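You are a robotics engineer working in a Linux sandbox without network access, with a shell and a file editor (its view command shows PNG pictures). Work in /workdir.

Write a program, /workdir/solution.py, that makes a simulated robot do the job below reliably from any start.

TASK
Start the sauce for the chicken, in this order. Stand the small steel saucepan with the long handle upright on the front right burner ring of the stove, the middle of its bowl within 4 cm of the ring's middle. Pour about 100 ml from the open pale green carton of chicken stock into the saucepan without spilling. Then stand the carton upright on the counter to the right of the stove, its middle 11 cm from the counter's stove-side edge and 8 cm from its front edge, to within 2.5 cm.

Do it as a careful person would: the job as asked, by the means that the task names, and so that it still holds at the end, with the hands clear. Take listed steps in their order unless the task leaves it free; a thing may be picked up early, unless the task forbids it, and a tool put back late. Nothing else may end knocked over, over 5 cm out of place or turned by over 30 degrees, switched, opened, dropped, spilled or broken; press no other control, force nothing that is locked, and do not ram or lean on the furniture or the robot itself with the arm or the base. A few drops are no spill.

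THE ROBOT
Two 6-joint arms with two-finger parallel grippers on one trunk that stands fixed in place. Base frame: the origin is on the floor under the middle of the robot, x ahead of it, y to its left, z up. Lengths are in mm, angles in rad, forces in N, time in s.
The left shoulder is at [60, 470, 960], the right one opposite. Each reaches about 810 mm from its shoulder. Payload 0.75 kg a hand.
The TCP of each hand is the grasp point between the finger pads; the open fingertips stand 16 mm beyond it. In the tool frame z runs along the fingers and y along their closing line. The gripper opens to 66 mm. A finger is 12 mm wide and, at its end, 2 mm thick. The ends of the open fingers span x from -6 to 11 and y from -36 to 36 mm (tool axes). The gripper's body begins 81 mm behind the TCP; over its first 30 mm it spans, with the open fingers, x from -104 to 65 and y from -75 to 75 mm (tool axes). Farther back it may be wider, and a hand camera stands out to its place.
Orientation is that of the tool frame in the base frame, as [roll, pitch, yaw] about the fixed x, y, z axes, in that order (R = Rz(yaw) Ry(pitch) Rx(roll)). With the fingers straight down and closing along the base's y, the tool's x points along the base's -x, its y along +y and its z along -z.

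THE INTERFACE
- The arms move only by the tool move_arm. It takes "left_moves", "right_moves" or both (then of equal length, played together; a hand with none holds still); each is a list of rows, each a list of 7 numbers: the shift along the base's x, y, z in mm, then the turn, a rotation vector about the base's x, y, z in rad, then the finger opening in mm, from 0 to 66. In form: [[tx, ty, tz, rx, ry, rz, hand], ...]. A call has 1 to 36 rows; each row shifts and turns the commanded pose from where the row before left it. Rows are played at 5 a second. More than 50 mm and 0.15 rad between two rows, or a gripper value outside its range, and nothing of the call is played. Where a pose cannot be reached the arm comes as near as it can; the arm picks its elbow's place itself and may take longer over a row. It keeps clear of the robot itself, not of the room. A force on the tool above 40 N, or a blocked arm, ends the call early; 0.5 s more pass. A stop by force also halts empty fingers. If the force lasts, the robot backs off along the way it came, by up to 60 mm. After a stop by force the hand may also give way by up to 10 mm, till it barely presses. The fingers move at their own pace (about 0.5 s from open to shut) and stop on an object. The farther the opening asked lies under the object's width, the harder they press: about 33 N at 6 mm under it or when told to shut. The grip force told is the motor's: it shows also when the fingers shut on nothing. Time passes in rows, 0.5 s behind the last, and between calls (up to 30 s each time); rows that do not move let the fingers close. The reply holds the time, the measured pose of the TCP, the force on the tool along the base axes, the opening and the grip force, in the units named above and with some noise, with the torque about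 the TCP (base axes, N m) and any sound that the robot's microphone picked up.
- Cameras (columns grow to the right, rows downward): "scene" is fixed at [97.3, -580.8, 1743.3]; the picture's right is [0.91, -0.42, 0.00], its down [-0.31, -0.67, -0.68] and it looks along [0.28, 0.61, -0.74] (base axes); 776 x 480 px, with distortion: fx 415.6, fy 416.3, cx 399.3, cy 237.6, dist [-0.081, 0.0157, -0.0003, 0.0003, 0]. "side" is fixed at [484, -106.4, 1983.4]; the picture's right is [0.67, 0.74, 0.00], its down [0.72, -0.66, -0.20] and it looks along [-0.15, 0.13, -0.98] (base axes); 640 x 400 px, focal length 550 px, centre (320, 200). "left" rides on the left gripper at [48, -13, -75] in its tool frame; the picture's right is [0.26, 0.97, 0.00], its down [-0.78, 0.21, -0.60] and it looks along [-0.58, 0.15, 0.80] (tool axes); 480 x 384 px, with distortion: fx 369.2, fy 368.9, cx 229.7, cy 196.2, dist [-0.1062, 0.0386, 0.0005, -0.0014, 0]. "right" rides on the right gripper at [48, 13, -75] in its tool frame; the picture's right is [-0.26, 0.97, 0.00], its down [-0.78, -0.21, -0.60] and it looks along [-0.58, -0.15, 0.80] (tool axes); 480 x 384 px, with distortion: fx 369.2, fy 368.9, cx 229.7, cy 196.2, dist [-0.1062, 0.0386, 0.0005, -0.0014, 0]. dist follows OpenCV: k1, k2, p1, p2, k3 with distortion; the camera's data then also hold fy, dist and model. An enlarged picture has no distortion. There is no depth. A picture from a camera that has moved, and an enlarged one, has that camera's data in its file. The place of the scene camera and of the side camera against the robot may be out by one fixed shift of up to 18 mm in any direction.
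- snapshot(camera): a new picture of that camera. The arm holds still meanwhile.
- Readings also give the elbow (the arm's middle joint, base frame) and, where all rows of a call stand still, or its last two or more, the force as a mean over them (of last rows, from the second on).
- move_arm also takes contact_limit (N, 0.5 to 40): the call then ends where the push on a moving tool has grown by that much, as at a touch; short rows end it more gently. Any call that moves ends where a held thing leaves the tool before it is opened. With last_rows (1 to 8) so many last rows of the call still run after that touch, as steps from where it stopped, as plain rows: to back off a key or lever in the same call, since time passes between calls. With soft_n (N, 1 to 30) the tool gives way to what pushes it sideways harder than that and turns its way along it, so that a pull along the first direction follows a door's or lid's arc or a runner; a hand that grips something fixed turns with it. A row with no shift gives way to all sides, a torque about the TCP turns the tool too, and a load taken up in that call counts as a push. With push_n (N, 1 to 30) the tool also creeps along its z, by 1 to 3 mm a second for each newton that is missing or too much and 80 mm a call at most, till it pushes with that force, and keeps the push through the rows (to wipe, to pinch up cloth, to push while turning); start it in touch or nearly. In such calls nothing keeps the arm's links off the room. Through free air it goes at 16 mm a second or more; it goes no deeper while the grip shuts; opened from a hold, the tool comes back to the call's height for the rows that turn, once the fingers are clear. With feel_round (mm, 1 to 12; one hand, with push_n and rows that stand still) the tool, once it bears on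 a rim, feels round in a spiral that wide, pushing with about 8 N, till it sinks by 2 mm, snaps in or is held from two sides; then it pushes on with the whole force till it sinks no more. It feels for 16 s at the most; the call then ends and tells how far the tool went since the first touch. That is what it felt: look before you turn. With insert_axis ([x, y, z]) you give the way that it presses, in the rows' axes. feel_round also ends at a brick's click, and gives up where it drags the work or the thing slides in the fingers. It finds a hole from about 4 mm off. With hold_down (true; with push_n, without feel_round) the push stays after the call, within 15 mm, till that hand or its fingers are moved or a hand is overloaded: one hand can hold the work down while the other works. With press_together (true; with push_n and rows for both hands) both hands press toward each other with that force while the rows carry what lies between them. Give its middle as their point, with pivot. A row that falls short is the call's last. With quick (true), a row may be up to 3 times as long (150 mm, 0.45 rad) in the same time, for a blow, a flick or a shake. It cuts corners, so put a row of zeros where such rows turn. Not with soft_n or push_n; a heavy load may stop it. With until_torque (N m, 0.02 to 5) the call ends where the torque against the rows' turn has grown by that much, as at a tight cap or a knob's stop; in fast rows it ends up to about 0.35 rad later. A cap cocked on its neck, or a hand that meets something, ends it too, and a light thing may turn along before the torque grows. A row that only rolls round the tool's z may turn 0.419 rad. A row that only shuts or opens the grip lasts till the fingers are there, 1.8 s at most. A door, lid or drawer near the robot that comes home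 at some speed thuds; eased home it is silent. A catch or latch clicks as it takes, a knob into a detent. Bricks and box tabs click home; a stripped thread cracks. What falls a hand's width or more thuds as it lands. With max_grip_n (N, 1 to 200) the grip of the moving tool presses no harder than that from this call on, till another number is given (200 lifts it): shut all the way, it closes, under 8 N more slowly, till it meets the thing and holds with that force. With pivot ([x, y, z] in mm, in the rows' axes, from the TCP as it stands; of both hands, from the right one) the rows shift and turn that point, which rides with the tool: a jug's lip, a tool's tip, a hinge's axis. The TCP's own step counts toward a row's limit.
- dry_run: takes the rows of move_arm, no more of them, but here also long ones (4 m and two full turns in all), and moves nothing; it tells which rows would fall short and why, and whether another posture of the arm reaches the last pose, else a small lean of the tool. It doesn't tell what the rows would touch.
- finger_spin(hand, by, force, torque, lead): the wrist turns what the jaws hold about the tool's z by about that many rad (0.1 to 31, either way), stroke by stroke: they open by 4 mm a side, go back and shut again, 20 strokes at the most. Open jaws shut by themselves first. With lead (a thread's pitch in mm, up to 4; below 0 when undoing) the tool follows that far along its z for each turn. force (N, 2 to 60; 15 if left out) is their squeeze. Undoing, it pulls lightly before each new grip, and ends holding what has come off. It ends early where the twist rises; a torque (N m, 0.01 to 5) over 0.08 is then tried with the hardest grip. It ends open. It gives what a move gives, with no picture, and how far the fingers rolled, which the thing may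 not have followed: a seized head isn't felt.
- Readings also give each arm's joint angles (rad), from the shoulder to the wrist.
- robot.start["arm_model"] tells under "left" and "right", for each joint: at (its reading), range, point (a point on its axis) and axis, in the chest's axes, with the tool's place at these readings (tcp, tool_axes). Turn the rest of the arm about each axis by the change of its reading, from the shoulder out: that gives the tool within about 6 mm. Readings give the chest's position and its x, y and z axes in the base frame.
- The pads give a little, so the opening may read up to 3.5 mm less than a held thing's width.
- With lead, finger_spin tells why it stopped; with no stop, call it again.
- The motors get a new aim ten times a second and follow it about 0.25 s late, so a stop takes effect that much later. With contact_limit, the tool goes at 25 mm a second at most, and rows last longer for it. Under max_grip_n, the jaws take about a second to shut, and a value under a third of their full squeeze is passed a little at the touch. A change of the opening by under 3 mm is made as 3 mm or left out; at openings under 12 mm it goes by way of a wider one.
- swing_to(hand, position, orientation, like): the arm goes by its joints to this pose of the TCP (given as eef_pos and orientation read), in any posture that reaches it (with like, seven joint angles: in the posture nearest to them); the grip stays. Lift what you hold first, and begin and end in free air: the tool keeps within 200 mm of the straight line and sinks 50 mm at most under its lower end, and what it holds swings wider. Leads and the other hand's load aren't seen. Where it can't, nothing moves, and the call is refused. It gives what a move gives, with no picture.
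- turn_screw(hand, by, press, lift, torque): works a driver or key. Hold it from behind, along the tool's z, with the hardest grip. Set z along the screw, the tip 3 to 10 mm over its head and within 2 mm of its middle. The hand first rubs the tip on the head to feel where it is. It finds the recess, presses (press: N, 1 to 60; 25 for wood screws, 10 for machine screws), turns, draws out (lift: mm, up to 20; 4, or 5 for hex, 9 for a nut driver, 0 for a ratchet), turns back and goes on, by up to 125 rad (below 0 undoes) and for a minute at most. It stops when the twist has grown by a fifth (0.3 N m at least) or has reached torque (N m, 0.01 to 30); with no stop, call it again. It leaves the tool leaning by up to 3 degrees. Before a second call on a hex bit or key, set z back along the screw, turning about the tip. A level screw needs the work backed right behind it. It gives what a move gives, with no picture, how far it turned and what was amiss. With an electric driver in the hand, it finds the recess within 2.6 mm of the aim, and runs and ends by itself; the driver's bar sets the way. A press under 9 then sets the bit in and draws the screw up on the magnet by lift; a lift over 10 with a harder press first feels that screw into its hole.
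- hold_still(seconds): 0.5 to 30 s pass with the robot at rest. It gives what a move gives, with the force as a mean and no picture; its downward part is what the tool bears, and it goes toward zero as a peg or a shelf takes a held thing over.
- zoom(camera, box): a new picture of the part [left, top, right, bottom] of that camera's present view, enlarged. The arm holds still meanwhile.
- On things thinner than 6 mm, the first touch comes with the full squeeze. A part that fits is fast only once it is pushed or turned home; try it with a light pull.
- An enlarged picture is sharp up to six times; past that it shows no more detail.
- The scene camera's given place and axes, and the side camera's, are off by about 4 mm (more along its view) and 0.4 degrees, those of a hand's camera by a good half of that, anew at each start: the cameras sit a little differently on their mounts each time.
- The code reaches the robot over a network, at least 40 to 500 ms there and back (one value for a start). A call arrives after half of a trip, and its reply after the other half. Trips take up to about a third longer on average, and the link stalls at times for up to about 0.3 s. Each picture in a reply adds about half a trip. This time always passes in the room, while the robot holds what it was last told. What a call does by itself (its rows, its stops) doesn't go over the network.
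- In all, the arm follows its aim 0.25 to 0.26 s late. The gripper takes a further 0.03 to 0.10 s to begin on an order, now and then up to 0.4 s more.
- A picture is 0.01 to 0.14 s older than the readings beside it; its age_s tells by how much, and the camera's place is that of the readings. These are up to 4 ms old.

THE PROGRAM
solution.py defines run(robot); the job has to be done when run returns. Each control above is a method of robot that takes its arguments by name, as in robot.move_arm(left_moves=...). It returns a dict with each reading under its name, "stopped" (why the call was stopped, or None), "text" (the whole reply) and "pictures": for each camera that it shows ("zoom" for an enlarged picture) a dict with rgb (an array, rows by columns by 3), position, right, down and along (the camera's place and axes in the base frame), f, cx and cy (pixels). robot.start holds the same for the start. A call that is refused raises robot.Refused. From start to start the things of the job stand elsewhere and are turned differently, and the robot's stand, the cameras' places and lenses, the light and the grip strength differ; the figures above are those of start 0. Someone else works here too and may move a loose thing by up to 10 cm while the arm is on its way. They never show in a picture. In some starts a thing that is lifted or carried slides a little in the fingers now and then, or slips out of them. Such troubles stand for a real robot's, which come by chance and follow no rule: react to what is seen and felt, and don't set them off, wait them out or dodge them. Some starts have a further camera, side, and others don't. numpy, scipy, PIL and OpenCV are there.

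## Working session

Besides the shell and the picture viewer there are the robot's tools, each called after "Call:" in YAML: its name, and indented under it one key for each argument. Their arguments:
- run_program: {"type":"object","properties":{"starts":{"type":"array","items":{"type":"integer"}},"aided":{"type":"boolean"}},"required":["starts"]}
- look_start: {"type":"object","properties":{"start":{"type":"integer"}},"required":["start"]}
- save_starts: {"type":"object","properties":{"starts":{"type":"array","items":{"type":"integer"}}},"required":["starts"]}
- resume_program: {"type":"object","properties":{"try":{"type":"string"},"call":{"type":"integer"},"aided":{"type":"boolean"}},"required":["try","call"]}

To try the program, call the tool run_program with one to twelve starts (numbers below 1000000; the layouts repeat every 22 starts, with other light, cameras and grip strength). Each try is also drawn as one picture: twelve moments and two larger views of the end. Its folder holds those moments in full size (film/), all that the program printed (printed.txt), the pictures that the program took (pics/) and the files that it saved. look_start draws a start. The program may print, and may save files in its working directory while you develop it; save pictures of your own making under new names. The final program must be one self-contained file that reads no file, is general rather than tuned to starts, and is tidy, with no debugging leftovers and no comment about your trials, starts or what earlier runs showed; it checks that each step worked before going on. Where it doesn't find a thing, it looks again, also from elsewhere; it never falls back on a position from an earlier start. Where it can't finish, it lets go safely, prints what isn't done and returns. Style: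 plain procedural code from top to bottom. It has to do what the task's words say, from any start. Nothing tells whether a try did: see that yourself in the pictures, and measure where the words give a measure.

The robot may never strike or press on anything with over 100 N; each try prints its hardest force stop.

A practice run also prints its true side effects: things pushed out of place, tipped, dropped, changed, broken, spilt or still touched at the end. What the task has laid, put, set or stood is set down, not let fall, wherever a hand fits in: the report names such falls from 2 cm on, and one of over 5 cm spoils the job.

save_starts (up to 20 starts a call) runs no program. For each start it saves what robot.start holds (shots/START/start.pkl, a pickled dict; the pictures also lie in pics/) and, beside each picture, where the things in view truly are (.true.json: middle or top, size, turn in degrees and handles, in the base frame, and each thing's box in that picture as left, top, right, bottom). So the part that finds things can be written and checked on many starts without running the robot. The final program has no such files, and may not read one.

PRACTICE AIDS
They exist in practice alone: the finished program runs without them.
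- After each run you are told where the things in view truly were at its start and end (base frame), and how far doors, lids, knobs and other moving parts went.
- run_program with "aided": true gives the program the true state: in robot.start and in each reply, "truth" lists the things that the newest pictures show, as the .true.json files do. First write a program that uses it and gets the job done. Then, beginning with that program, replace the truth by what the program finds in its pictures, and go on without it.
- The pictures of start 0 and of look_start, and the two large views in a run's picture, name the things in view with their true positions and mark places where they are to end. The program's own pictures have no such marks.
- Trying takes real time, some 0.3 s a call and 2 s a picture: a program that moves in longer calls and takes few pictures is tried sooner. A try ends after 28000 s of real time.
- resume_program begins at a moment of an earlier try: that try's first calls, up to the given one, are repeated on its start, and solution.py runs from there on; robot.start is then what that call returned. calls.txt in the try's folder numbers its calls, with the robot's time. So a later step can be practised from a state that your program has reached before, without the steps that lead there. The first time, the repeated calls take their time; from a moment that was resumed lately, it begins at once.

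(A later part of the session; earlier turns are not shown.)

```bash
cd /workdir; ls; ls src dev dev/src_v1; wc -l src/*; cat src/p1_core.py
```

```text
__pycache__
dev
pics
runs
shots
solution.py
src
start0
dev:
base.py
e1.py
e2.py
e3.py
e4.py
e5.py
e6.py
e7.py
geo.py
lib.py
m1.png
m2.png
mk.sh
mont.py
pics.py
shim.py
src_v1
summ.py
t1.py
t10.py
t2.py
t3.py
t3b.py
t5.py
t6.py
t7.py
t8.py
t9.py
v10.pkl
vis.py
x0scene.npy

dev/src_v1:
p1_core.py
p2_motion.py
p3_vision.py
p4_plan.py

src:
p1_core.py
p2_motion.py
p3_vision.py
p4_plan.py
  237 src/p1_core.py
   89 src/p2_motion.py
  259 src/p3_vision.py
   88 src/p4_plan.py
  673 total
"""Saucepan onto the front right ring, 100 ml of stock into it, carton onto the counter.

Lengths are in mm, angles in rad. Poses are 4 x 4 matrices in the robot's base frame.
"""
import itertools

import cv2
import numpy as np
from scipy.ndimage import gaussian_filter1d
from scipy.optimize import least_squares
from scipy.spatial.transform import Rotation

DEG = np.pi / 180
X, Y, Z = np.eye(3)

# The arm: link lengths, and the joint ranges from the shoulder to the wrist.
SHOULDER = {"left": np.array([60., 470., 960.]), "right": np.array([60., -470., 960.])}
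UPPER_ARM, FOREARM, HAND, ELBOW_BEND = 305.9, 300., 200., 0.196
JOINT_LOW = np.array([-3.05, -1.81, 0.30, -3.05, -1.83, -3.05])
JOINT_HIGH = np.array([3.05, 1.22, 3.10, 3.05, 2.19, 3.05])
OPEN = 66.

# Balls (x, y, z, radius) that cover the hand, in its tool frame.
FINGER_BALLS = np.array([(2, s * y, z, r) for s in (-1, 1)
                         for y, z, r in ((35, 9, 7), (42, -25, 13), (52, -60, 20))])
PALM_BALLS = np.array([(0, -55, -98, 21), (0, 55, -98, 21), (0, -28, -110, 27), (0, 28, -110, 27),
                       (50, -13, -85, 16), (50, 13, -85, 16), (-80, 0, -108, 30),
                       (-45, 0, -125, 22), (0, 0, -155, 40), (0, 0, -205, 48)])

# The saucepan: origin under the middle of its bowl, x along the handle.
PAN_RADIUS, PAN_HEIGHT, HANDLE_END, HANDLE_RADIUS = 77., 85., 243., 7.5
WALL_RADIUS, WALL_TOP = 71.6, 82.2
HANDLE_GRIP = 125.

# The carton: origin under its middle, x along its wide faces, which the fingers hold.
CARTON_HALF, CARTON_HEIGHT = np.array([45., 29.]), 165.
SPOUT_TOP, SPOUT_RADIUS = 177., 11.

# The stove: origin in the middle of the front right ring, x to the back, y to the left.
WORKTOP = 912.
RINGS = ((0, 0, 103.5), (0, 0, 62), (0, 367, 83.5), (0, 367, 49.5), (262, 386, 73.5),
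         (262, 386, 43.5))

# Room to keep clear of, round the stove: middle x, y, half sizes x, y, rounding, low, high.
WORKTOP_BLOCK = np.array([(200, 0, 375, 2000, 0, -900, 0)])
KEEP_OUT = np.array([
    (400, 180, 310, 390, 0, 388, 900),      # microwave
    (60, 30, 0, 0, 30, 440, 900),           # its handle
    (400, -340, 321, 130, 0, 0, 325),       # espresso machine
    (77, -356, 0, 0, 67, 185, 337),         # its head
    (42, -366, 0, 12, 34, 0, 130),          # its jug
    (100, -349, 0, 10, 108, 0, 45),         # its tray
    (267, -10, 0, 40, 105, 0, 150),         # back right ring
    (200, 195, 0, 0, 60, 0, 390),           # utensil rest
    (0, -950, 260, 520, 0, 0, 45),          # things on the right counter
    (300, -950, 270, 460, 0, 0, 260),
    (300, 900, 380, 300, 0, 0, 70),         # things on the left counter
    (400, 900, 300, 300, 0, 0, 400)])

state = {}


class Trouble(Exception):
    """The job cannot be carried on."""


# ---------------------------------------------------------------- geometry

def unit(v):
    v = np.asarray(v, float)
    return v / np.maximum(np.linalg.norm(v, axis=-1, keepdims=True), 1e-9)


def wrap(angle):
    return (angle + np.pi) % (2 * np.pi) - np.pi


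def pose(place=(0, 0, 0), turn=(0, 0, 0)):
    """The pose with this origin and this rotation vector."""
    result = np.eye(4)
    result[:3, :3] = cv2.Rodrigues(np.array(turn, float))[0]
    result[:3, 3] = place
    return result


def turn(vector):
    return pose(turn=vector)


def standing(x, y, yaw, z=WORKTOP):
    return pose((x, y, z), Z * yaw)


def yaw_of(where):
    return np.arctan2(where[1, 0], where[0, 0])


def apply(where, points):
    return np.asarray(points, float) @ where[:3, :3].T + where[:3, 3]


def step_between(a, b):
    """Shift and rotation vector, along the base axes, that lead from pose a to pose b."""
    return b[:3, 3] - a[:3, 3], Rotation.from_matrix(b[:3, :3] @ a[:3, :3].T).as_rotvec()


def stepped(where, shift, spin):
    return pose(where[:3, 3] + shift, spin) @ pose(-where[:3, 3]) @ where


def line_of_poses(a, b, mm=25., rad=0.1):
    """Evenly spaced poses after a, up to b."""
    shift, spin = step_between(a, b)
    n = int(np.ceil(max(np.linalg.norm(shift) / mm, np.linalg.norm(spin) / rad, 1e-3)))
    return [stepped(a, shift * k / n, spin * k / n) for k in range(1, n + 1)]


def through(poses, mm=25., rad=0.1):
    return [p for a, b in zip(poses, poses[1:]) for p in line_of_poses(a, b, mm, rad)]


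# ---------------------------------------------------------------- reach and clearance

def tool_pose(hand, q):
    return (pose(SHOULDER[hand], Z * q[0]) @ turn(Y * (q[1] + ELBOW_BEND))
            @ pose(Z * UPPER_ARM, Y * (q[2] - ELBOW_BEND)) @ pose(Z * FOREARM, Z * q[3])
            @ turn(Y * q[4]) @ pose(Z * HAND, Z * q[5]))


def joints_for(hand, tool, near=None):
    """Joint angles for a tool pose, on the wrist's branch nearest to `near`; None out of reach."""
    wrist = tool[:3, 3] - HAND * tool[:3, 2] - SHOULDER[hand]
    d = np.linalg.norm(wrist)
    if not 130 < d < UPPER_ARM + FOREARM - 2:
        return None
    heading, lean = np.arctan2(wrist[1], wrist[0]), np.arccos(wrist[2] / d)
    upper = lean - np.arccos((UPPER_ARM ** 2 + d * d - FOREARM ** 2) / (2 * UPPER_ARM * d))
    fore = lean + np.arccos((FOREARM ** 2 + d * d - UPPER_ARM ** 2) / (2 * FOREARM * d))
    m = (turn(Z * heading) @ turn(Y * fore))[:3, :3].T @ tool[:3, :3]
    q = np.array([heading, upper - ELBOW_BEND, fore - upper + ELBOW_BEND,
                  np.arctan2(m[1, 2], m[0, 2]), np.arccos(np.clip(m[2, 2], -1, 1)),
                  np.arctan2(m[2, 1], -m[2, 0])])
    if near is not None:
        flipped = q * [1, 1, 1, 1, -1, 1] + [0, 0, 0, np.pi, 0, np.pi]
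        q = near + min(wrap(q - near), wrap(flipped - near), key=lambda v: v @ v)
    return q if (q > JOINT_LOW).all() and (q < JOINT_HIGH).all() else None


def joints_along(hand, path, q=None):
    """Joint angles along a path; None if it leaves the reach or whirls the wrist round."""
    result = []
    for tool in path:
        after = joints_for(hand, tool, q)
        if after is None or (q is not None and np.abs(after - q).max() > 0.6):
            return None
        result.append(after)
        q = after
    return np.array(result)


def ease(qs):
    """How far (rad) postures stay from the joints' ends, the full stretch and a straight wrist."""
    return min((qs - JOINT_LOW).min(), (JOINT_HIGH - qs).min(), np.abs(qs[:, 4]).min())


def placed_balls(where, balls):
    return np.column_stack([apply(where, balls[:, :3]), balls[:, 3]])


def arm_balls(hand, q, fingers=True):
    tool = tool_pose(hand, q)
    elbow = apply(pose(SHOULDER[hand], Z * q[0]) @ turn(Y * (q[1] + ELBOW_BEND)), Z * UPPER_ARM)
    forearm = np.linspace(apply(tool, -Z * HAND), elbow, 6)[1:]
    balls = np.vstack([PALM_BALLS, FINGER_BALLS]) if fingers else PALM_BALLS
    return np.vstack([placed_balls(tool, balls), np.column_stack([forearm, np.full(5, 42)])])


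def handle_height(along):
    return 85. + (along - 182.) * 0.13


def handle_balls():
    return np.array([(r, 0, handle_height(r), 10) for r in np.linspace(90, HANDLE_END - 5, 8)])


def pan_balls():
    bowl = [(42 * np.cos(a), 42 * np.sin(a), 42, 36) for a in np.arange(8) * np.pi / 4]
    return np.vstack([bowl, handle_balls()])


def carton_balls():
    body = [(x, y, z, 14) for x in (-34, 0, 34) for y in (-18, 18) for z in np.linspace(11, 154, 6)]
    return np.array(body + [(0, 0, SPOUT_TOP - 10, 15)])


def pan_blocks(pan):
    handle = [(x, 0, 0, 0, 12, z - 12, z + 10) for x, _, z, _ in handle_balls()]
    return pan, np.array([(0, 0, 0, 0, PAN_RADIUS, 0, PAN_HEIGHT)] + handle)


def carton_blocks(carton):
    return carton, np.array([(0, 0, *CARTON_HALF, 0, 0, CARTON_HEIGHT),
                             (0, 0, 0, 0, 14, 0, SPOUT_TOP)])


def room_blocks(worktop=True):
    return state["stove"], np.vstack([KEEP_OUT, WORKTOP_BLOCK]) if worktop else KEEP_OUT


def robot_blocks():
    """The trunk's top, and the foot of each arm."""
    feet = [(x, y, 0, 0, 85, 800, 1000) for x, y, _ in SHOULDER.values()]
    return np.eye(4), np.array(feet + [(-100, 0, 290, 650, 0, 0, 845)])


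def clearance(balls, obstacles):
    """The least gap between balls and obstacles, each of which is a pose and its blocks."""
    least = np.inf
    for where, blocks in obstacles:
        p = apply(np.linalg.inv(where), balls[:, :3])[:, None]
        d = np.abs(p[..., :2] - blocks[:, :2]) - blocks[:, 2:4]
        flat = np.linalg.norm(np.maximum(d, 0), axis=-1) + np.minimum(d.max(-1), 0) - blocks[:, 4]
        high = np.maximum(blocks[:, 5] - p[..., 2], p[..., 2] - blocks[:, 6])
        gap = (np.hypot(np.maximum(flat, 0), np.maximum(high, 0))
               + np.minimum(np.maximum(flat, high), 0))
        least = min(least, (gap - balls[:, 3:]).min())
    return least


def arm_clearance(hand, qs, obstacles, fingers=True):
    return clearance(np.vstack([arm_balls(hand, q, fingers) for q in qs]), obstacles)


def load_clearance(places, balls, obstacles):
    return clearance(np.vstack([placed_balls(p, balls) for p in places]), obstacles)
```

```bash
cd /workdir; cat src/p2_motion.py; cat src/p4_plan.py
```

```text
# ---------------------------------------------------------------- moving

def tool_now(hand):
    reading = state["reading"]
    spin = Rotation.from_euler("xyz", reading[hand + "_orientation"]).as_rotvec()
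    return pose(reading[hand + "_eef_pos"], spin)


def joints_now(hand):
    q = np.delete(np.array(state["reading"][hand + "_joint angles"], float), 2)
    return q * [-1, 1, 1, -1, 1, -1] if hand == "left" else q


def opening_now(hand):
    return state["reading"][hand + "_gripper_width"]


def play(hand, steps, **options):
    """Play (shift, turn) steps; False if the robot stopped before their end."""
    rows = [[*map(float, shift), *map(float, spin), state["grip"][hand]] for shift, spin in steps]
    for first in range(0, len(rows), 36):
        moves = {hand + "_moves": rows[first:first + 36]}
        state["reading"] = state["robot"].move_arm(**moves, **options)
        if state["reading"]["stopped"]:
            return False
    return True


def rest(hand, rows=1, **options):
    return play(hand, [(np.zeros(3), np.zeros(3))] * rows, **options)


def move(hand, poses, mm=25., rad=0.1, **options):
    """Go in straight lines through the poses; False if the robot stopped on the way."""
    path = [tool_now(hand)]
    path += through(path + list(poses), mm, rad)
    return play(hand, [step_between(a, b) for a, b in zip(path, path[1:])], **options)


def settle(hand, tool, within=1.5, tries=3):
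    """Take out what the soft joints lag behind a pose."""
    for _ in range(tries):
        shift, spin = step_between(tool_now(hand), tool)
        miss = np.linalg.norm(shift)
        if (miss < within and np.linalg.norm(spin) < 0.008) or miss > 30:
            break
        spin *= min(1, 0.1 / max(np.linalg.norm(spin), 1e-6))
        play(hand, [(0.7 * shift, 0.7 * spin), (np.zeros(3), np.zeros(3))])


def set_grip(hand, opening, **options):
    state["grip"][hand] = float(opening)
    rest(hand, 3, **options)
    return opening_now(hand)


def surroundings():
    things = [blocks(state[name]) for name, blocks in (("pan", pan_blocks), ("carton", carton_blocks))
              if state.get(name) is not None]
    return [room_blocks(), robot_blocks()] + things


def home_joints(heading=0., roll=0.):
    return np.array([heading, -0.85, 2.0, 0., 1.9, roll])


def travel(hand, goal):
    """Take the empty hand to the posture `goal` through free air, drawing back first if need be."""
    start, obstacles = joints_now(hand), surroundings()
    risen = [joints_for(hand, pose(Z * 60) @ tool_pose(hand, q), q) for q in (start, goal)]
    leaving = [[]] + [[q] for q in (risen[0], home_joints(start[0], start[5])) if q is not None]
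    coming = [[]] + [[q] for q in (risen[1], home_joints(goal[0], goal[5])) if q is not None]
    best = None
    for first, last in itertools.product(leaving, coming):
        stops = [start] + first + last + [goal]
        qs = np.vstack([np.linspace(a, b, int(np.abs(b - a).max() / 0.06) + 2)[1:]
                        for a, b in zip(stops, stops[1:])])
        gaps = np.array([clearance(arm_balls(hand, q), obstacles) for q in qs])
        merit = min(gaps.min(), 40) - 0.05 * np.maximum(40 - gaps, 0).sum() - 0.05 * len(qs)
        if best is None or merit > best[0]:
            best = merit, qs, gaps
    _, qs, gaps = best
    if gaps.min() < min(0, gaps[0] - 3):
        raise Trouble(f"there is no free way for the {hand} hand")
    if not move(hand, [tool_pose(hand, q) for q in qs[::-2][::-1]], mm=48., rad=0.14):
        raise Trouble(f"the {hand} hand met something on its way")
    settle(hand, tool_pose(hand, goal), within=6., tries=1)


# ---------------------------------------------------------------- choosing grips and ways

def handle_grip(pitch, roll, flip):
    """The tool's pose in the pan's frame, leaning towards the bowl and round the handle."""
    return (pose((HANDLE_GRIP, 0, handle_height(HANDLE_GRIP)), X * roll)
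            @ turn(Y * (np.pi + pitch)) @ turn(Z * flip))


def pan_way(pan, place, yaw, lead):
    """Poses of the lifted pan on its way; with lead 1 it turns first, with -1 last."""
    start = yaw_of(pan)
    way = []
    for s in np.linspace(0, 1, 17):
        turned, moved = np.clip([s + lead * min(s, 1 - s), s - lead * min(s, 1 - s)], 0, 1)
        x, y = pan[:2, 3] + moved * (place - pan[:2, 3])
        way.append(standing(x, y, start + turned * (yaw - start), WORKTOP + 25))
    return way


def plan_pan_move(pan, place, yaws, hands=("left", "right"), grips=None):
    """The easiest hand, grip and way that take the pan to `place` with its handle at one of `yaws`."""
    others = [robot_blocks(), carton_blocks(state["carton"])]
    start, ways = yaw_of(pan), []
    for (yaw, cost), lead in itertools.product(yaws, (0, 1, -1)):
        for end in start + (yaw - start) % (2 * np.pi) - np.array([0, 2 * np.pi]):
            way = pan_way(pan, place, end, lead)
            gap = load_clearance(way, pan_balls(), others + [room_blocks(False)])
            if abs(end - start) < 4.2 and gap > 12:
                ways.append((cost + 0.1 * abs(end - start) + max(0, 45 - gap) / 30, way))
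    if grips is None:
        grips = [(handle_grip(pitch * DEG, roll * DEG, flip), (abs(pitch) + 1.5 * abs(roll)) / 60 + flip / 8)
                 for pitch, roll, flip in itertools.product((0, 15, 30, 45, 55, -15, -30),
                                                            (0, -15, 15, -30, 30), (0, np.pi))]
    options = [(way_cost + grip_cost, hand, grip, way) for hand in hands for grip, grip_cost in grips
               if joints_for(hand, pose(Z * 55) @ pan @ grip) is not None for way_cost, way in ways]
    best = (np.inf, None)
    for cost, hand, grip, way in sorted(options, key=lambda option: option[0]):
        if cost >= best[0]:
            break
        if joints_for(hand, pose(Z * 20) @ way[-1] @ grip) is None:
            continue
        path = [pose(Z * 55) @ pan, pan] + way + [pose(-Z * 25) @ way[-1], pose(Z * 20) @ way[-1]]
        qs = joints_along(hand, [p @ grip for p in path])
        if qs is None:
            continue
        gap = arm_clearance(hand, qs, others + [room_blocks()])
        cost += 8 * max(0, 0.25 - ease(qs)) + max(0, 35 - gap) / 15
        if gap > 10 and cost < best[0]:
            best = cost, (hand, grip, way)
    return best


def carton_grip(pitch, along, height):
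    """The tool's pose in the carton's frame, pointing along it and down by `pitch`."""
    return pose((along, 0, height), Y * (np.pi / 2 + pitch))


def pouring_grip():
    return carton_grip(18 * DEG, -12, 100)


def tilted_carton(pan, stance, tilt):
    """The carton's pose at a tilt to one side; from 55 degrees on its lip is over the pan."""
    heading, side, short = stance
    angles = np.array([0, 25, 45, 55, 65, 80]) * DEG
    back = np.interp(tilt, angles, [125, 85, 38, 27, 25, 25])
    height = np.interp(tilt, angles, [212, 212, 200, 186, 174, 160])
    return (standing(*pan[:2, 3], heading) @ pose((-short, side * back, height), X * side * tilt)
            @ pose((0, side * SPOUT_RADIUS, -SPOUT_TOP)))


def plan_pour(pan, grip):
    """The stances from which the carton can pour, with their costs, the easiest first."""
    obstacles = [room_blocks(), robot_blocks(), pan_blocks(pan)]
    options = []
    for stance in itertools.product(np.arange(-60, 125, 6) * DEG, (1, -1), (0, 12, 22)):
        places = [tilted_carton(pan, stance, tilt * DEG) for tilt in range(0, 106, 7)]
        qs = joints_along("right", [p @ grip for p in places])
        if qs is None:
            continue
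        gap = min(arm_clearance("right", qs, obstacles),
                  load_clearance(places, carton_balls(), obstacles))
        if gap > 6:
            cost = 8 * max(0, 0.35 - ease(qs)) + max(0, 25 - gap) / 8 + stance[2] / 15
            options.append((cost, stance))
    return sorted(options)
```

```bash
cd /workdir; cat src/p3_vision.py
```

```text
# ---------------------------------------------------------------- pictures

def camera_pose(picture):
    u, _, vt = np.linalg.svd(np.column_stack([picture[k] for k in ("right", "down", "along")]))
    result = pose(picture["position"])
    result[:3, :3] = u @ vt
    return result


def project(view, points):
    seen = apply(np.linalg.inv(view["eye"]), points)
    x, y = np.moveaxis(np.clip(seen[..., :2] / np.maximum(seen[..., 2:], 5), -1.5, 1.5), -1, 0)
    k1, k2, p1, p2, k3 = view.get("dist", np.zeros(5))
    r2 = x * x + y * y
    k = 1 + r2 * (k1 + r2 * (k2 + r2 * k3))
    u = view["cx"] + view["f"] * (x * k + 2 * p1 * x * y + p2 * (r2 + 2 * x * x))
    v = view["cy"] + view.get("fy", view["f"]) * (y * k + p1 * (r2 + 2 * y * y) + 2 * p2 * x * y)
    return np.stack([u, v], -1) - 0.5


def sample(image, pixels):
    """The image's values at any array of pixel places; zero outside it."""
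    flat = np.asarray(pixels, np.float32).reshape(-1, 2)
    padded = np.pad(flat, ((0, -len(flat) % 2048), (0, 0))).reshape(-1, 2048, 2)
    values = cv2.remap(image, padded, None, cv2.INTER_LINEAR).reshape(-1, *image.shape[2:])
    return values[:len(flat)].reshape(*pixels.shape[:-1], *image.shape[2:])


def finger_hull(side, opening):
    inner = opening / 2 - 2
    return np.array([(x, side * (inner + y), z) for z, xs, ys in
                     ((18, (-3, 12), (0, 6)), (-45, (-16, 30), (0, 30))) for x in xs for y in ys])


def as_view(camera, picture):
    """A picture with its camera's corrected pose, and the part that the fingers leave free."""
    view = dict(picture, camera=camera, eye=camera_pose(picture) @ state["correction"][camera])
    view["image"] = cv2.GaussianBlur(picture["rgb"].astype(np.float32), (0, 0), 0.8)
    view["free"] = np.ones(picture["rgb"].shape[:2], np.float32)
    view["pivot"] = view["eye"][:3, 3]
    if camera in SHOULDER:
        tool = camera_pose(picture) @ np.linalg.inv(state["mount"][camera])
        view["pivot"] = tool[:3, 3]
        for side in (-1, 1):
            hull = project(view, apply(tool, finger_hull(side, opening_now(camera))))
            cv2.fillConvexPoly(view["free"], cv2.convexHull(hull.astype(np.int32)), 0)
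    return view


def look(camera, points=None):
    """A new picture; with points, an enlarged one of the part that holds them."""
    robot = state["robot"]
    if points is not None:
        whole = robot.start["pictures"][camera]
        eye = tool_now(camera) @ state["mount"][camera] if camera in SHOULDER else camera_pose(whole)
        pixels = project(dict(whole, eye=eye @ state["correction"][camera]), points)
        size = whole["rgb"].shape[1::-1]
        low, high = np.clip(pixels.min(0), 0, size), np.clip(pixels.max(0), 0, size)
        if (high - low).min() > 20:
            reply = robot.zoom(camera=camera, box=[int(v) for v in (*low, *high)])
            return as_view(camera, reply["pictures"]["zoom"])
    return as_view(camera, robot.snapshot(camera=camera)["pictures"][camera])


# ---------------------------------------------------------------- fitting outlines to pictures
# A guess has seven numbers: an upright thing's place and yaw, and the turn by which the camera
# (for a hand's camera, the whole hand) is off its reading.

def guess_of(where, error=(0, 0, 0)):
    return np.r_[where[:3, 3], yaw_of(where), error]


def pose_of(guess):
    return pose(guess[:3], Z * guess[3])


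def eye_in(view, guess):
    """The camera's pose in the frame of the guessed thing."""
    eye = pose(view["pivot"], guess[4:]) @ pose(-view["pivot"]) @ view["eye"]
    return np.linalg.inv(pose_of(guess)) @ eye


def drawn(view, guesses, points):
    """The pixels of a thing's points for each guess."""
    guesses = np.atleast_2d(guesses)
    undo = Rotation.from_rotvec(-guesses[:, 4:])
    axes = (undo * Rotation.from_rotvec(guesses[:, 3:4] * Z)).as_matrix()
    origin = undo.apply(guesses[:, :3] - view["pivot"]) + view["pivot"]
    return project(view, points @ axes.transpose(0, 2, 1) + origin[:, None])


def edge_field(view):
    """At each pixel the direction of its edge, as a doubled angle, weighted by its clearness."""
    if "field" not in view:
        gx, gy = (cv2.Sobel(np.sqrt(view["image"] + 10), -1, *d) for d in ((1, 0), (0, 1)))
        xx, yy, xy = (gx * gx).sum(-1), (gy * gy).sum(-1), (gx * gy).sum(-1)
        view["field"] = np.dstack([yy - xx, -2 * xy]) * (view["free"] / (xx + yy + 6))[..., None]
    return view["field"]


def agreement(view, guesses, curves, blur):
    """How well, from -1 to 1, the curves run along the picture's edges for each guess."""
    field = cv2.GaussianBlur(edge_field(view), (0, 0), max(blur, 0.7))
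    inner = np.concatenate([np.arange(len(curve)) > 0 for curve in curves])[1:]
    scores = []
    for part in np.array_split(guesses, len(guesses) // 1000 + 1):
        pixels = drawn(view, part, np.vstack(curves)).astype(np.float32)
        u, v = np.moveaxis(unit(np.diff(pixels, axis=1)[:, inner]), -1, 0)
        edges = sample(field, pixels[:, 1:][:, inner])
        scores.append((edges[..., 0] * (u * u - v * v) + edges[..., 1] * 2 * u * v).mean(1))
    return np.concatenate(scores)


def search(view, curves, expected, spread, count=2500):
    """The guess near the expected one that fits best, by narrowing down a cloud of guesses."""
    random, points = np.random.default_rng(0), np.vstack(curves)
    moved = drawn(view, expected + np.diag(spread), points) - drawn(view, expected, points)
    unsure = np.median(np.linalg.norm(moved, axis=-1), axis=1).max()
    guesses = expected + spread * random.normal(size=(count, 7))
    for step in 0.12 * 0.62 ** np.arange(7):
        merit = agreement(view, guesses, curves, step * unsure)
        merit *= np.exp(-0.01 * (((guesses - expected) / spread) ** 2).sum(1))
        best = guesses[np.argsort(-merit)[:count // 25]]
        mixed = random.choice(best, (3, count // 2))
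        scatter = 0.35 * (mixed[1] - mixed[2]) + step * spread * random.normal(size=mixed[0].shape)
        guesses = np.vstack([best, mixed[0] + scatter])
    return best[0]


def trace(view, pixels, reach, thin):
    """Search across a drawn curve for the edge, or the thin bright line, that it stands for."""
    normal = unit(np.gradient(pixels, axis=0)) @ [[0, 1], [-1, 0]]
    offsets = np.arange(-reach - 3, reach + 3.1, 0.5)
    across = pixels[:, None] + offsets[:, None] * normal[:, None]
    colour, free = sample(view["image"], across), sample(view["free"], across) > 0.99
    if thin:
        grey = colour.mean(-1)
        strength = 2 * np.maximum(grey[:, 6:-6] - np.maximum(grey[:, :-12], grey[:, 12:]), 0)
    else:
        strength = np.linalg.norm(colour[:, 8:-4] - colour[:, 4:-8], axis=-1)
    strength, offsets = np.sqrt(strength) * (free[:, :-12] & free[:, 12:]), offsets[6:-6]
    backed = strength + 2 * gaussian_filter1d(strength, 2, axis=0, mode="nearest")
    best = (backed * np.exp(-0.25 * (offsets / reach) ** 2)).argmax(1).clip(1, len(offsets) - 2)
    before, peak, after = (strength[np.arange(len(best)), best + k] for k in (-1, 0, 1))
    fine = np.clip(0.5 * (after - before) / np.maximum(2 * peak - before - after, 1e-3), -1, 1)
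    in_view = free[:, free.shape[1] // 2]
    found = pixels + normal * (offsets[best] + 0.5 * fine)[:, None]
    return found, normal, np.clip(peak ** 2 / 12 - 0.3, 0, 1) * in_view, in_view


def refine(view, outline, guess, expected, spread):
    """Lay an outline exactly on the edges near it; also gives the share of it that lies on one."""
    for reach in (4, 3, 2):
        curves = outline(eye_in(view, guess)[:3, 3])
        traced = [trace(view, drawn(view, guess, curve)[0], reach, outline is ring_outline)
                  for curve in curves]
        found, normal, weight, in_view = map(np.concatenate, zip(*traced))

        def gaps(guess):
            return ((drawn(view, guess, np.vstack(curves))[0] - found) * normal).sum(1)

        for scale in (reach / 2, reach / 3):
            trust = 0.5 * weight / np.hypot(1, gaps(guess) / scale)
            guess = least_squares(lambda g: np.r_[trust * gaps(g), (g - expected) / spread], guess,
                                  x_scale=spread, max_nfev=4).x
    on_edge = (np.abs(gaps(guess)) < 1.3) & (weight > 0.3)
    return guess, on_edge.sum() / max(in_view.sum(), 0.4 * len(in_view))


def locate(view, outline, expected, spread):
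    """The best guess within about `spread` of the expected one, and its share on edges."""
    spread = np.maximum(spread, 1e-5)
    guess = search(view, outline(eye_in(view, expected)[:3, 3]), expected, spread)
    return refine(view, outline, guess, expected, spread)


def likely_places(view, outline, middle, half, yaws, count):
    """The best few separate guesses from a sweep over a patch of the worktop."""
    step = 5.
    xs, ys = np.meshgrid(*[np.arange(m - h, m + h + 1, step) for m, h in zip(middle, half)])
    blur = 0.4 * step * view["f"] / np.linalg.norm(view["eye"][:3, 3] - (*middle[:2], WORKTOP))
    guesses, scores = [], []
    for yaw in yaws:
        central = guess_of(standing(*middle[:2], yaw))
        guesses.append(np.tile(central, (xs.size, 1)))
        guesses[-1][:, :2] = np.column_stack([xs.ravel(), ys.ravel()])
        curves = [curve[::2] for curve in outline(eye_in(view, central)[:3, 3])]
        scores.append(agreement(view, guesses[-1], curves, blur))
    guesses, scores, chosen = np.vstack(guesses), np.concatenate(scores), []
    for _ in range(count):
        chosen.append(guesses[scores.argmax()])
        scores[np.linalg.norm(guesses[:, :2] - chosen[-1][:2], axis=1) < 16] = -1
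    return chosen


# ---------------------------------------------------------------- outlines, as seen from `eye`

def line(a, b, n):
    return np.array(a, float) + np.linspace(0.04, 0.96, n)[:, None] * np.subtract(b, a)


def arc(radius, height, n, middle=0., half=3.1):
    t = middle + np.linspace(-half, half, n)
    return np.column_stack([radius * np.cos(t), radius * np.sin(t), np.full(n, height)])


def ring_outline(eye):
    return [arc(radius, 0, int(0.8 * radius)) + (x, y, 0) for x, y, radius in RINGS]


def rim_outline(eye):
    return [arc(PAN_RADIUS, PAN_HEIGHT, 90), arc(WALL_RADIUS, WALL_TOP, 90)]


def handle_outline(eye):
    axis = line((100, 0, handle_height(100)), (HANDLE_END, 0, handle_height(HANDLE_END)), 40)
    across = HANDLE_RADIUS * unit(np.cross(axis[-1] - axis[0], eye - axis[0]))
    return [axis + across, axis - across]


def pan_outline(eye):
    return rim_outline(eye) + handle_outline(eye)


def carton_outline(eye):
    """The carton's silhouette, and the mouth of its spout."""
    corners = CARTON_HALF * [(1, 1), (-1, 1), (-1, -1), (1, -1)]
    facing = [eye[1] > CARTON_HALF[1], eye[0] < -CARTON_HALF[0],
              eye[1] < -CARTON_HALF[1], eye[0] > CARTON_HALF[0]]
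    curves = [arc(SPOUT_RADIUS, SPOUT_TOP, 24)] if eye[2] > SPOUT_TOP + 15 else []
    for k in range(4):
        a, b = corners[k], corners[(k + 1) % 4]
        if facing[k]:
            curves.append(line((*a, 0), (*b, 0), 12))
        if facing[k] != (eye[2] > CARTON_HEIGHT):
            curves.append(line((*a, CARTON_HEIGHT), (*b, CARTON_HEIGHT), 24))
        if facing[k] != facing[k - 1]:
            curves.append(line((*a, 0), (*a, CARTON_HEIGHT), 40))
    return curves


def finger_outline(eye):
    """The right hand's open fingers, in its tool frame."""
    far, near = 1 - OPEN / 2, 1 + OPEN / 2
    edges = [((9.7, far, 16), (20.7, far, -20), 30), ((9.7, near, 16), (17, near + 9.6, -15), 25)]
    for y in (far, near):
        edges += [((9.7, y, 16), (-0.5, y, 16), 10), ((-0.5, y, 16), (-10.7, y, -35), 40)]
    return [line(*edge) for edge in edges]


def begin(robot):
    pictures = robot.start["pictures"]
    state.clear()
    state.update(robot=robot, reading=robot.start, grip=dict.fromkeys(SHOULDER, OPEN),
                 correction={camera: np.eye(4) for camera in pictures})
    state["mount"] = {hand: np.linalg.inv(tool_now(hand)) @ camera_pose(pictures[hand])
                      for hand in SHOULDER}
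```

```bash
cd /workdir; cat dev/lib.py dev/shim.py dev/mk.sh; echo ------; cat dev/e5.py; echo -----; cat dev/t10.py; echo ----; grep -n "def as_read" -A60 dev/src_v1/p3_vision.py
```

```text
import sys,time,pickle,glob; sys.path.insert(0,'/workdir/dev')
exec(''.join(open(f).read() for f in sorted(glob.glob('/workdir/src/p[1-8]*.py'))))
from pics import load
from mont import mont
from geo import shot
np.set_printoptions(precision=2, suppress=True, linewidth=200)
def pic_of(x): return list(x['reply']['pictures'].values())[0]
def view_of(run,x):
    """rebuild a view from a log entry"""
    class R: start=run['start']
    if 'shift' in x['st'] and 'left_eef_pos' in run['start'] and 'left' in run['start'].get('pictures',{}):
        try: begin(R)
        except Exception as e: print(e)
    state['reading']=x['reading']
    return as_view(x['kw']['camera'],pic_of(x))
def overlay(view,curves,eye=None,s=2,col=(0,255,0),im=None):
    if im is None: im=cv2.resize(view['rgb'][...,::-1],None,fx=s,fy=s,interpolation=cv2.INTER_CUBIC)
    for c in curves:
        for p in (project(view,c,eye)+.5)*s-.5:
            if np.abs(p).max()<5000: cv2.circle(im,tuple(np.int32(p*16)),16,col,-1,cv2.LINE_AA,4)
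    return im
def over(view,guess,curves,s=2,col=(0,255,0),im=None):
    if im is None: im=cv2.resize(view['rgb'][...,::-1],None,fx=s,fy=s,interpolation=cv2.INTER_CUBIC)
    for c in curves:
        for p in (drawn(view,guess,c)[0]+.5)*s-.5:
            if np.abs(p).max()<5000: cv2.circle(im,tuple(np.int32(p*16)),18,col,-1,cv2.LINE_AA,4)
    return im
def entry(R,n): return [x for x in R['log'] if x['n']==n][0]
def plot(series,w=600,h=480,xstep=2,title=''):
    im=np.full((h,w,3),255,np.uint8); X_=np.concatenate([s[0] for s in series]); Y_=np.concatenate([s[1] for s in series])
    x0,x1,y0,y1=X_.min(),X_.max(),np.nanmin(Y_),np.nanmax(Y_); fx=lambda x:40+(x-x0)/(x1-x0)*(w-50); fy=lambda y:h-25-(y-y0)/(y1-y0+1e-9)*(h-40)
    for x in np.arange(np.ceil(x0/xstep)*xstep,x1,xstep): cv2.line(im,(int(fx(x)),0),(int(fx(x)),h-20),(220,220,220)); cv2.putText(im,f'{x:g}',(int(fx(x))-8,h-5),0,.4,(0,0,0))
    for y in np.linspace(y0,y1,6): cv2.putText(im,f'{y:.3g}',(0,int(fy(y))+4),0,.4,(0,0,0))
    cols=[(200,0,0),(0,140,0),(0,0,220),(0,140,200),(160,0,160),(130,130,0),(0,0,0),(120,120,120)]
    for i,s in enumerate(series):
        cv2.polylines(im,[np.int32(np.c_[fx(np.asarray(s[0])),fy(np.nan_to_num(s[1]))]*16)],False,cols[i%8],1,cv2.LINE_AA,4); cv2.putText(im,str(s[2]),(w-130,14+13*i),0,.4,cols[i%8])
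    cv2.putText(im,title,(45,14),0,.5,(0,0,0)); return im
import pickle, traceback
np.set_printoptions(precision=2, suppress=True, linewidth=200)
LOG=[]
class Spy:
    def __init__(s,r): s.r=r; s.start=r.start; s.Refused=r.Refused; s.truth={}; s.note(r.start); s.n=0
    def note(s,x):
        for t in x.get('truth') or []: s.truth[t['name']]=t
    def __getattr__(s,k):
        def f(**kw):
            x=getattr(s.r,k)(**kw); s.note(x); s.n+=1
            if x.get('stopped'): print('STOP',s.n,x['stopped'])
            extra=[l for l in x['text'].split('\n') if not l.startswith(('left','right','chest','t:','taken','truth')) and 'times' not in l]
            if extra: print('TEXT',s.n,extra)
            LOG.append(dict(n=s.n,call=k,kw=kw,reply=x,tag=state.get('tag'),reading=state.get('reading') and {a:b for a,b in state['reading'].items() if a not in('pictures','truth','text')},
                            st={a:state[a] for a in ('stove','pan','carton','mount','shift') if a in state}))
            return x
        return f
def true_pose(name):
    t=state['robot'].truth[name]
    if name=='front right burner': return standing(*t['top'][:2],0)
    y=t['yaw']*DEG
    if name=='small saucepan': return standing(t['centre'][0]-83*np.cos(y),t['centre'][1]-83*np.sin(y),y)
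    return standing(*t['centre'][:2],y+np.pi,914)
def show(*names):
    for n in names: print('   TRUE',state['robot'].n,{k:v for k,v in state['robot'].truth[n].items() if k not in('box','size')})
_run=run
def run(robot):
    spy=Spy(robot)
    try: _run(spy)
    finally: pickle.dump(dict(start=robot.start,log=LOG),open('log.pkl','wb'))
#!/bin/bash
# usage: mk.sh experiment.py
cd /workdir; cat src/p1_core.py src/p2_motion.py src/p3*.py src/p4_plan.py "$@" dev/shim.py > solution.py; python3 -m py_compile solution.py
------
def tag(t): state['tag']=t
def run(robot):
    begin(robot)
    state.update(stove=true_pose('front right burner'),pan=true_pose('small saucepan'),carton=true_pose('stock carton'))
    pan=state['pan']; B=state['stove'][:2,3]
    for k in range(3):
        cost,(hand,grip,way)=plan_pan_move(pan,B,[(a*DEG,0) for a in (90,110,130,150,170,185)])
        travel(hand,joints_for(hand,pose(Z*55)@pan@grip)); settle(hand,pose(Z*55)@pan@grip)
        look('scene'); now=true_pose('small saucepan'); moved=np.linalg.norm(now[:3,3]-pan[:3,3]); pan=state['pan']=now; print('moved',moved)
        if moved<3: break
    move(hand,[pan@grip],mm=12); settle(hand,pan@grip)
    print('width',set_grip(hand,0),state['reading'][hand+'_grasp_force'])
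    move(hand,[way[0]@grip],mm=8)
    move(hand,[w@grip for w in way],mm=20,rad=.12)
    end=pose(-Z*25)@way[-1]
    for k in range(6):
        move(hand,[pose(-Z*6)@tool_now(hand)],mm=3)
        if tool_now(hand)[2,3]<(end@grip)[2,3]: break
    set_grip(hand,50); move(hand,[pose(Z*45)@tool_now(hand)])
    tag('pan left'); look(hand); show('small saucepan'); pan=state['pan']=true_pose('small saucepan')
    set_grip(hand,66)
    travel(hand,home_joints())
    look('scene'); state['carton']=true_pose('stock carton')
    h='right'; carton=state['carton']; G1=carton_grip(50*DEG,10,137); err=np.zeros(3)
    tag('carton')
    offs=[(-75,40,85),(-50,22,72),(-5,0,55)]
    travel(h,joints_for(h,carton@pose(offs[0])@G1))
    for i,o in enumerate(offs):
        T=as_read(carton@pose(o)@G1,err); move(h,[T]); settle(h,T)
        v=look(h); s=.05 if i==0 else .012
        carton,err,n,sh=fit_standing(v,carton_curves,carton,err,[10,10,6,.03,s,s,s/2],(25,16,10,6,3,2) if i==0 else (12,6,3,2))
        print(i,carton[:3,3],yaw_of(carton)/DEG,err/DEG,n,sh)
    carton=carton@pose((0,-2.5,0))
    for z in (55,40,0):
        T=as_read(carton@pose((0,0,z))@G1,err); move(h,[T],mm=6)
        if z: settle(h,T)
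        print(z,step_between(T,tool_now(h))[0])
    print('width',set_grip(h,0),state['reading'][h+'_grasp_force']); look(h); show('stock carton')
    held=np.linalg.inv(carton)@tool_now(h)
    stage=state['stove']@standing(-100,-262,0*DEG,2)
    up=pose(Z*20)
    move(h,[up@carton@held],mm=6); look(h); show('stock carton'); print(tool_now(h)[:3,3],(up@carton@held)[:3,3],state['reading'][h+'_wrist_force'])
    move(h,[up@pose((-40,0,0))@carton@held,up@stage@held],mm=10,rad=.07); look(h); show('stock carton')
    move(h,[stage@held],mm=4); look(h); show('stock carton'); print(tool_now(h)[:3,3],(stage@held)[:3,3],state['reading'][h+'_wrist_force'])
    set_grip(h,66); look(h); show('stock carton')
    here=tool_now(h)@np.linalg.inv(G1); G2=pouring_grip()
    move(h,[here@G2],mm=6,rad=.05); settle(h,here@G2); look(h); show('stock carton'); print(joints_now(h))
    print('width',set_grip(h,0),state['reading'][h+'_grasp_force']); look(h); show('stock carton')
    state['carton']=None
    o=plan_pour(pan,G2); print([(round(c,1),round(s[0]/DEG),s[1],s[2]) for c,s in o[:12]])
    stance=[s for c,s in o if s[1]==-1][0]
    places=[tilted_carton(pan,stance,t*DEG) for t in range(0,100,10)]
    busy=[carton_blocks(p) for p in places]
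    q=plan_view('left',apply(pan,(0,0,20)),np.array([-70,-50,-90,-30])*DEG,np.array([55,48,62])*DEG,(230,260,200),busy); print(q)
    travel('left',q); tag('empty'); 
    inside=apply(pan,np.vstack([circle((0,0,85),85,12),circle((0,0,0),85,12)]))
    look('left'); look('left',inside); look('scene',inside)
    T=tool_now(h); move(h,[pose(Z*40)@T],mm=8); look(h); show('stock carton')
    move(h,[places[0]@G2],mm=12,rad=.06); look(h); show('stock carton'); print(joints_now(h))
    move(h,[tilted_carton(pan,stance,t*DEG)@G2 for t in range(0,46,5)],mm=12,rad=.06); tag('t45'); look(h); look('left'); show('stock carton')
    pickle.dump({k:v for k,v in state.items() if k!='robot'}|dict(stance=stance),open('st.pkl','wb'))
    print('ready at call',robot.n)
    for t in range(50,92,3):
        move(h,[tilted_carton(pan,stance,t*DEG)@G2],mm=8,rad=.03); rest(h,5); tag(f't{t}'); look('left'); show('stock carton','small saucepan'); print(t,state['reading']['t'],state['reading'][h+'_wrist_force'],state['reading'][h+'_torque'])
    look('scene',inside)
    move(h,[tilted_carton(pan,stance,t*DEG)@G2 for t in range(85,-1,-5)],mm=12,rad=.1); look('left',inside); look(h)
-----
exec(open('/workdir/dev/lib.py').read())
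def truth_state(T):
    B=T['front right burner']['top']; p=T['small saucepan']; c=T['stock carton']; y=p['yaw']*DEG
    return standing(B[0],B[1],0),standing(p['centre'][0]-84*np.cos(y),p['centre'][1]-84*np.sin(y),y),standing(*c['centre'][:2],c['yaw']*DEG+np.pi)
if __name__=='__main__':
  for s in range(int(sys.argv[1]),int(sys.argv[2])):
    d,T=shot(s)
    class R: start=d
    begin(R); S,P,C=truth_state(T); v=as_view('scene',d['pictures']['scene']); t=time.time()
    c=likely_places(v,ring_outline,(550,-50),(250,550),[0],3)
    f=[locate(v,ring_outline,g,[4,4,8,0,.004,.004,.004]) for g in c]
    print(s,' | '.join(f"{(g[:3]-S[:3,3]).round()} {sh:.2f} {agreement(v,g[None],ring_outline(0),.7)[0]:.2f}" for g,sh in f),round(time.time()-t,1),flush=True)
----
158:def as_read(tool, error):
159-    """The reading at which a hand that is turned by `error` truly has this pose."""
160-    return stepped(tool, np.zeros(3), -error)
161-
162-
163-def plan_view(hand, target, headings, slopes, distances, obstacles=(), aim=(0.03, -0.12)):
164-    """A posture from which the hand's camera looks at a point; earlier choices are preferred."""
165-    obstacles = surroundings() + list(obstacles)
166-    centred = turn(np.cross(unit((*aim, 1)), Z)) @ np.linalg.inv(state["mount"][hand])
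167-    options = []
168-    for (i, heading), (j, slope), (k, distance) in itertools.product(*map(enumerate, (headings, slopes, distances))):
169-        for roll in np.arange(-5, 7) * np.pi / 6:
170-            eye = pose(target, Z * heading) @ turn(Y * (np.pi / 2 + slope)) @ pose(-Z * distance, Z * (roll + np.pi / 2))
171-            q = joints_for(hand, eye @ centred)
172-            if q is not None:
173-                options.append((0.3 * (i + j + k) + 0.15 * abs(roll) + 6 * max(0, 0.25 - ease(q[None])), q))
174-    for _, q in sorted(options, key=lambda option: option[0]):
175-        if arm_clearance(hand, [q], obstacles) > 28:
176-            return q
177-    return None
178-
179-
180-def begin(robot):
181-    state.clear()
182-    state.update(robot=robot, reading=robot.start, grip=dict.fromkeys(SHOULDER, OPEN),
183-                 shift={camera: np.eye(4) for camera in robot.start["pictures"]})
184-    mounts = {hand: np.linalg.inv(tool_now(hand)) @ camera_pose(robot.start["pictures"][hand]) for hand in SHOULDER}
185-    state.update({"given mount": mounts, "mount": dict(mounts)})
186-
187-
```

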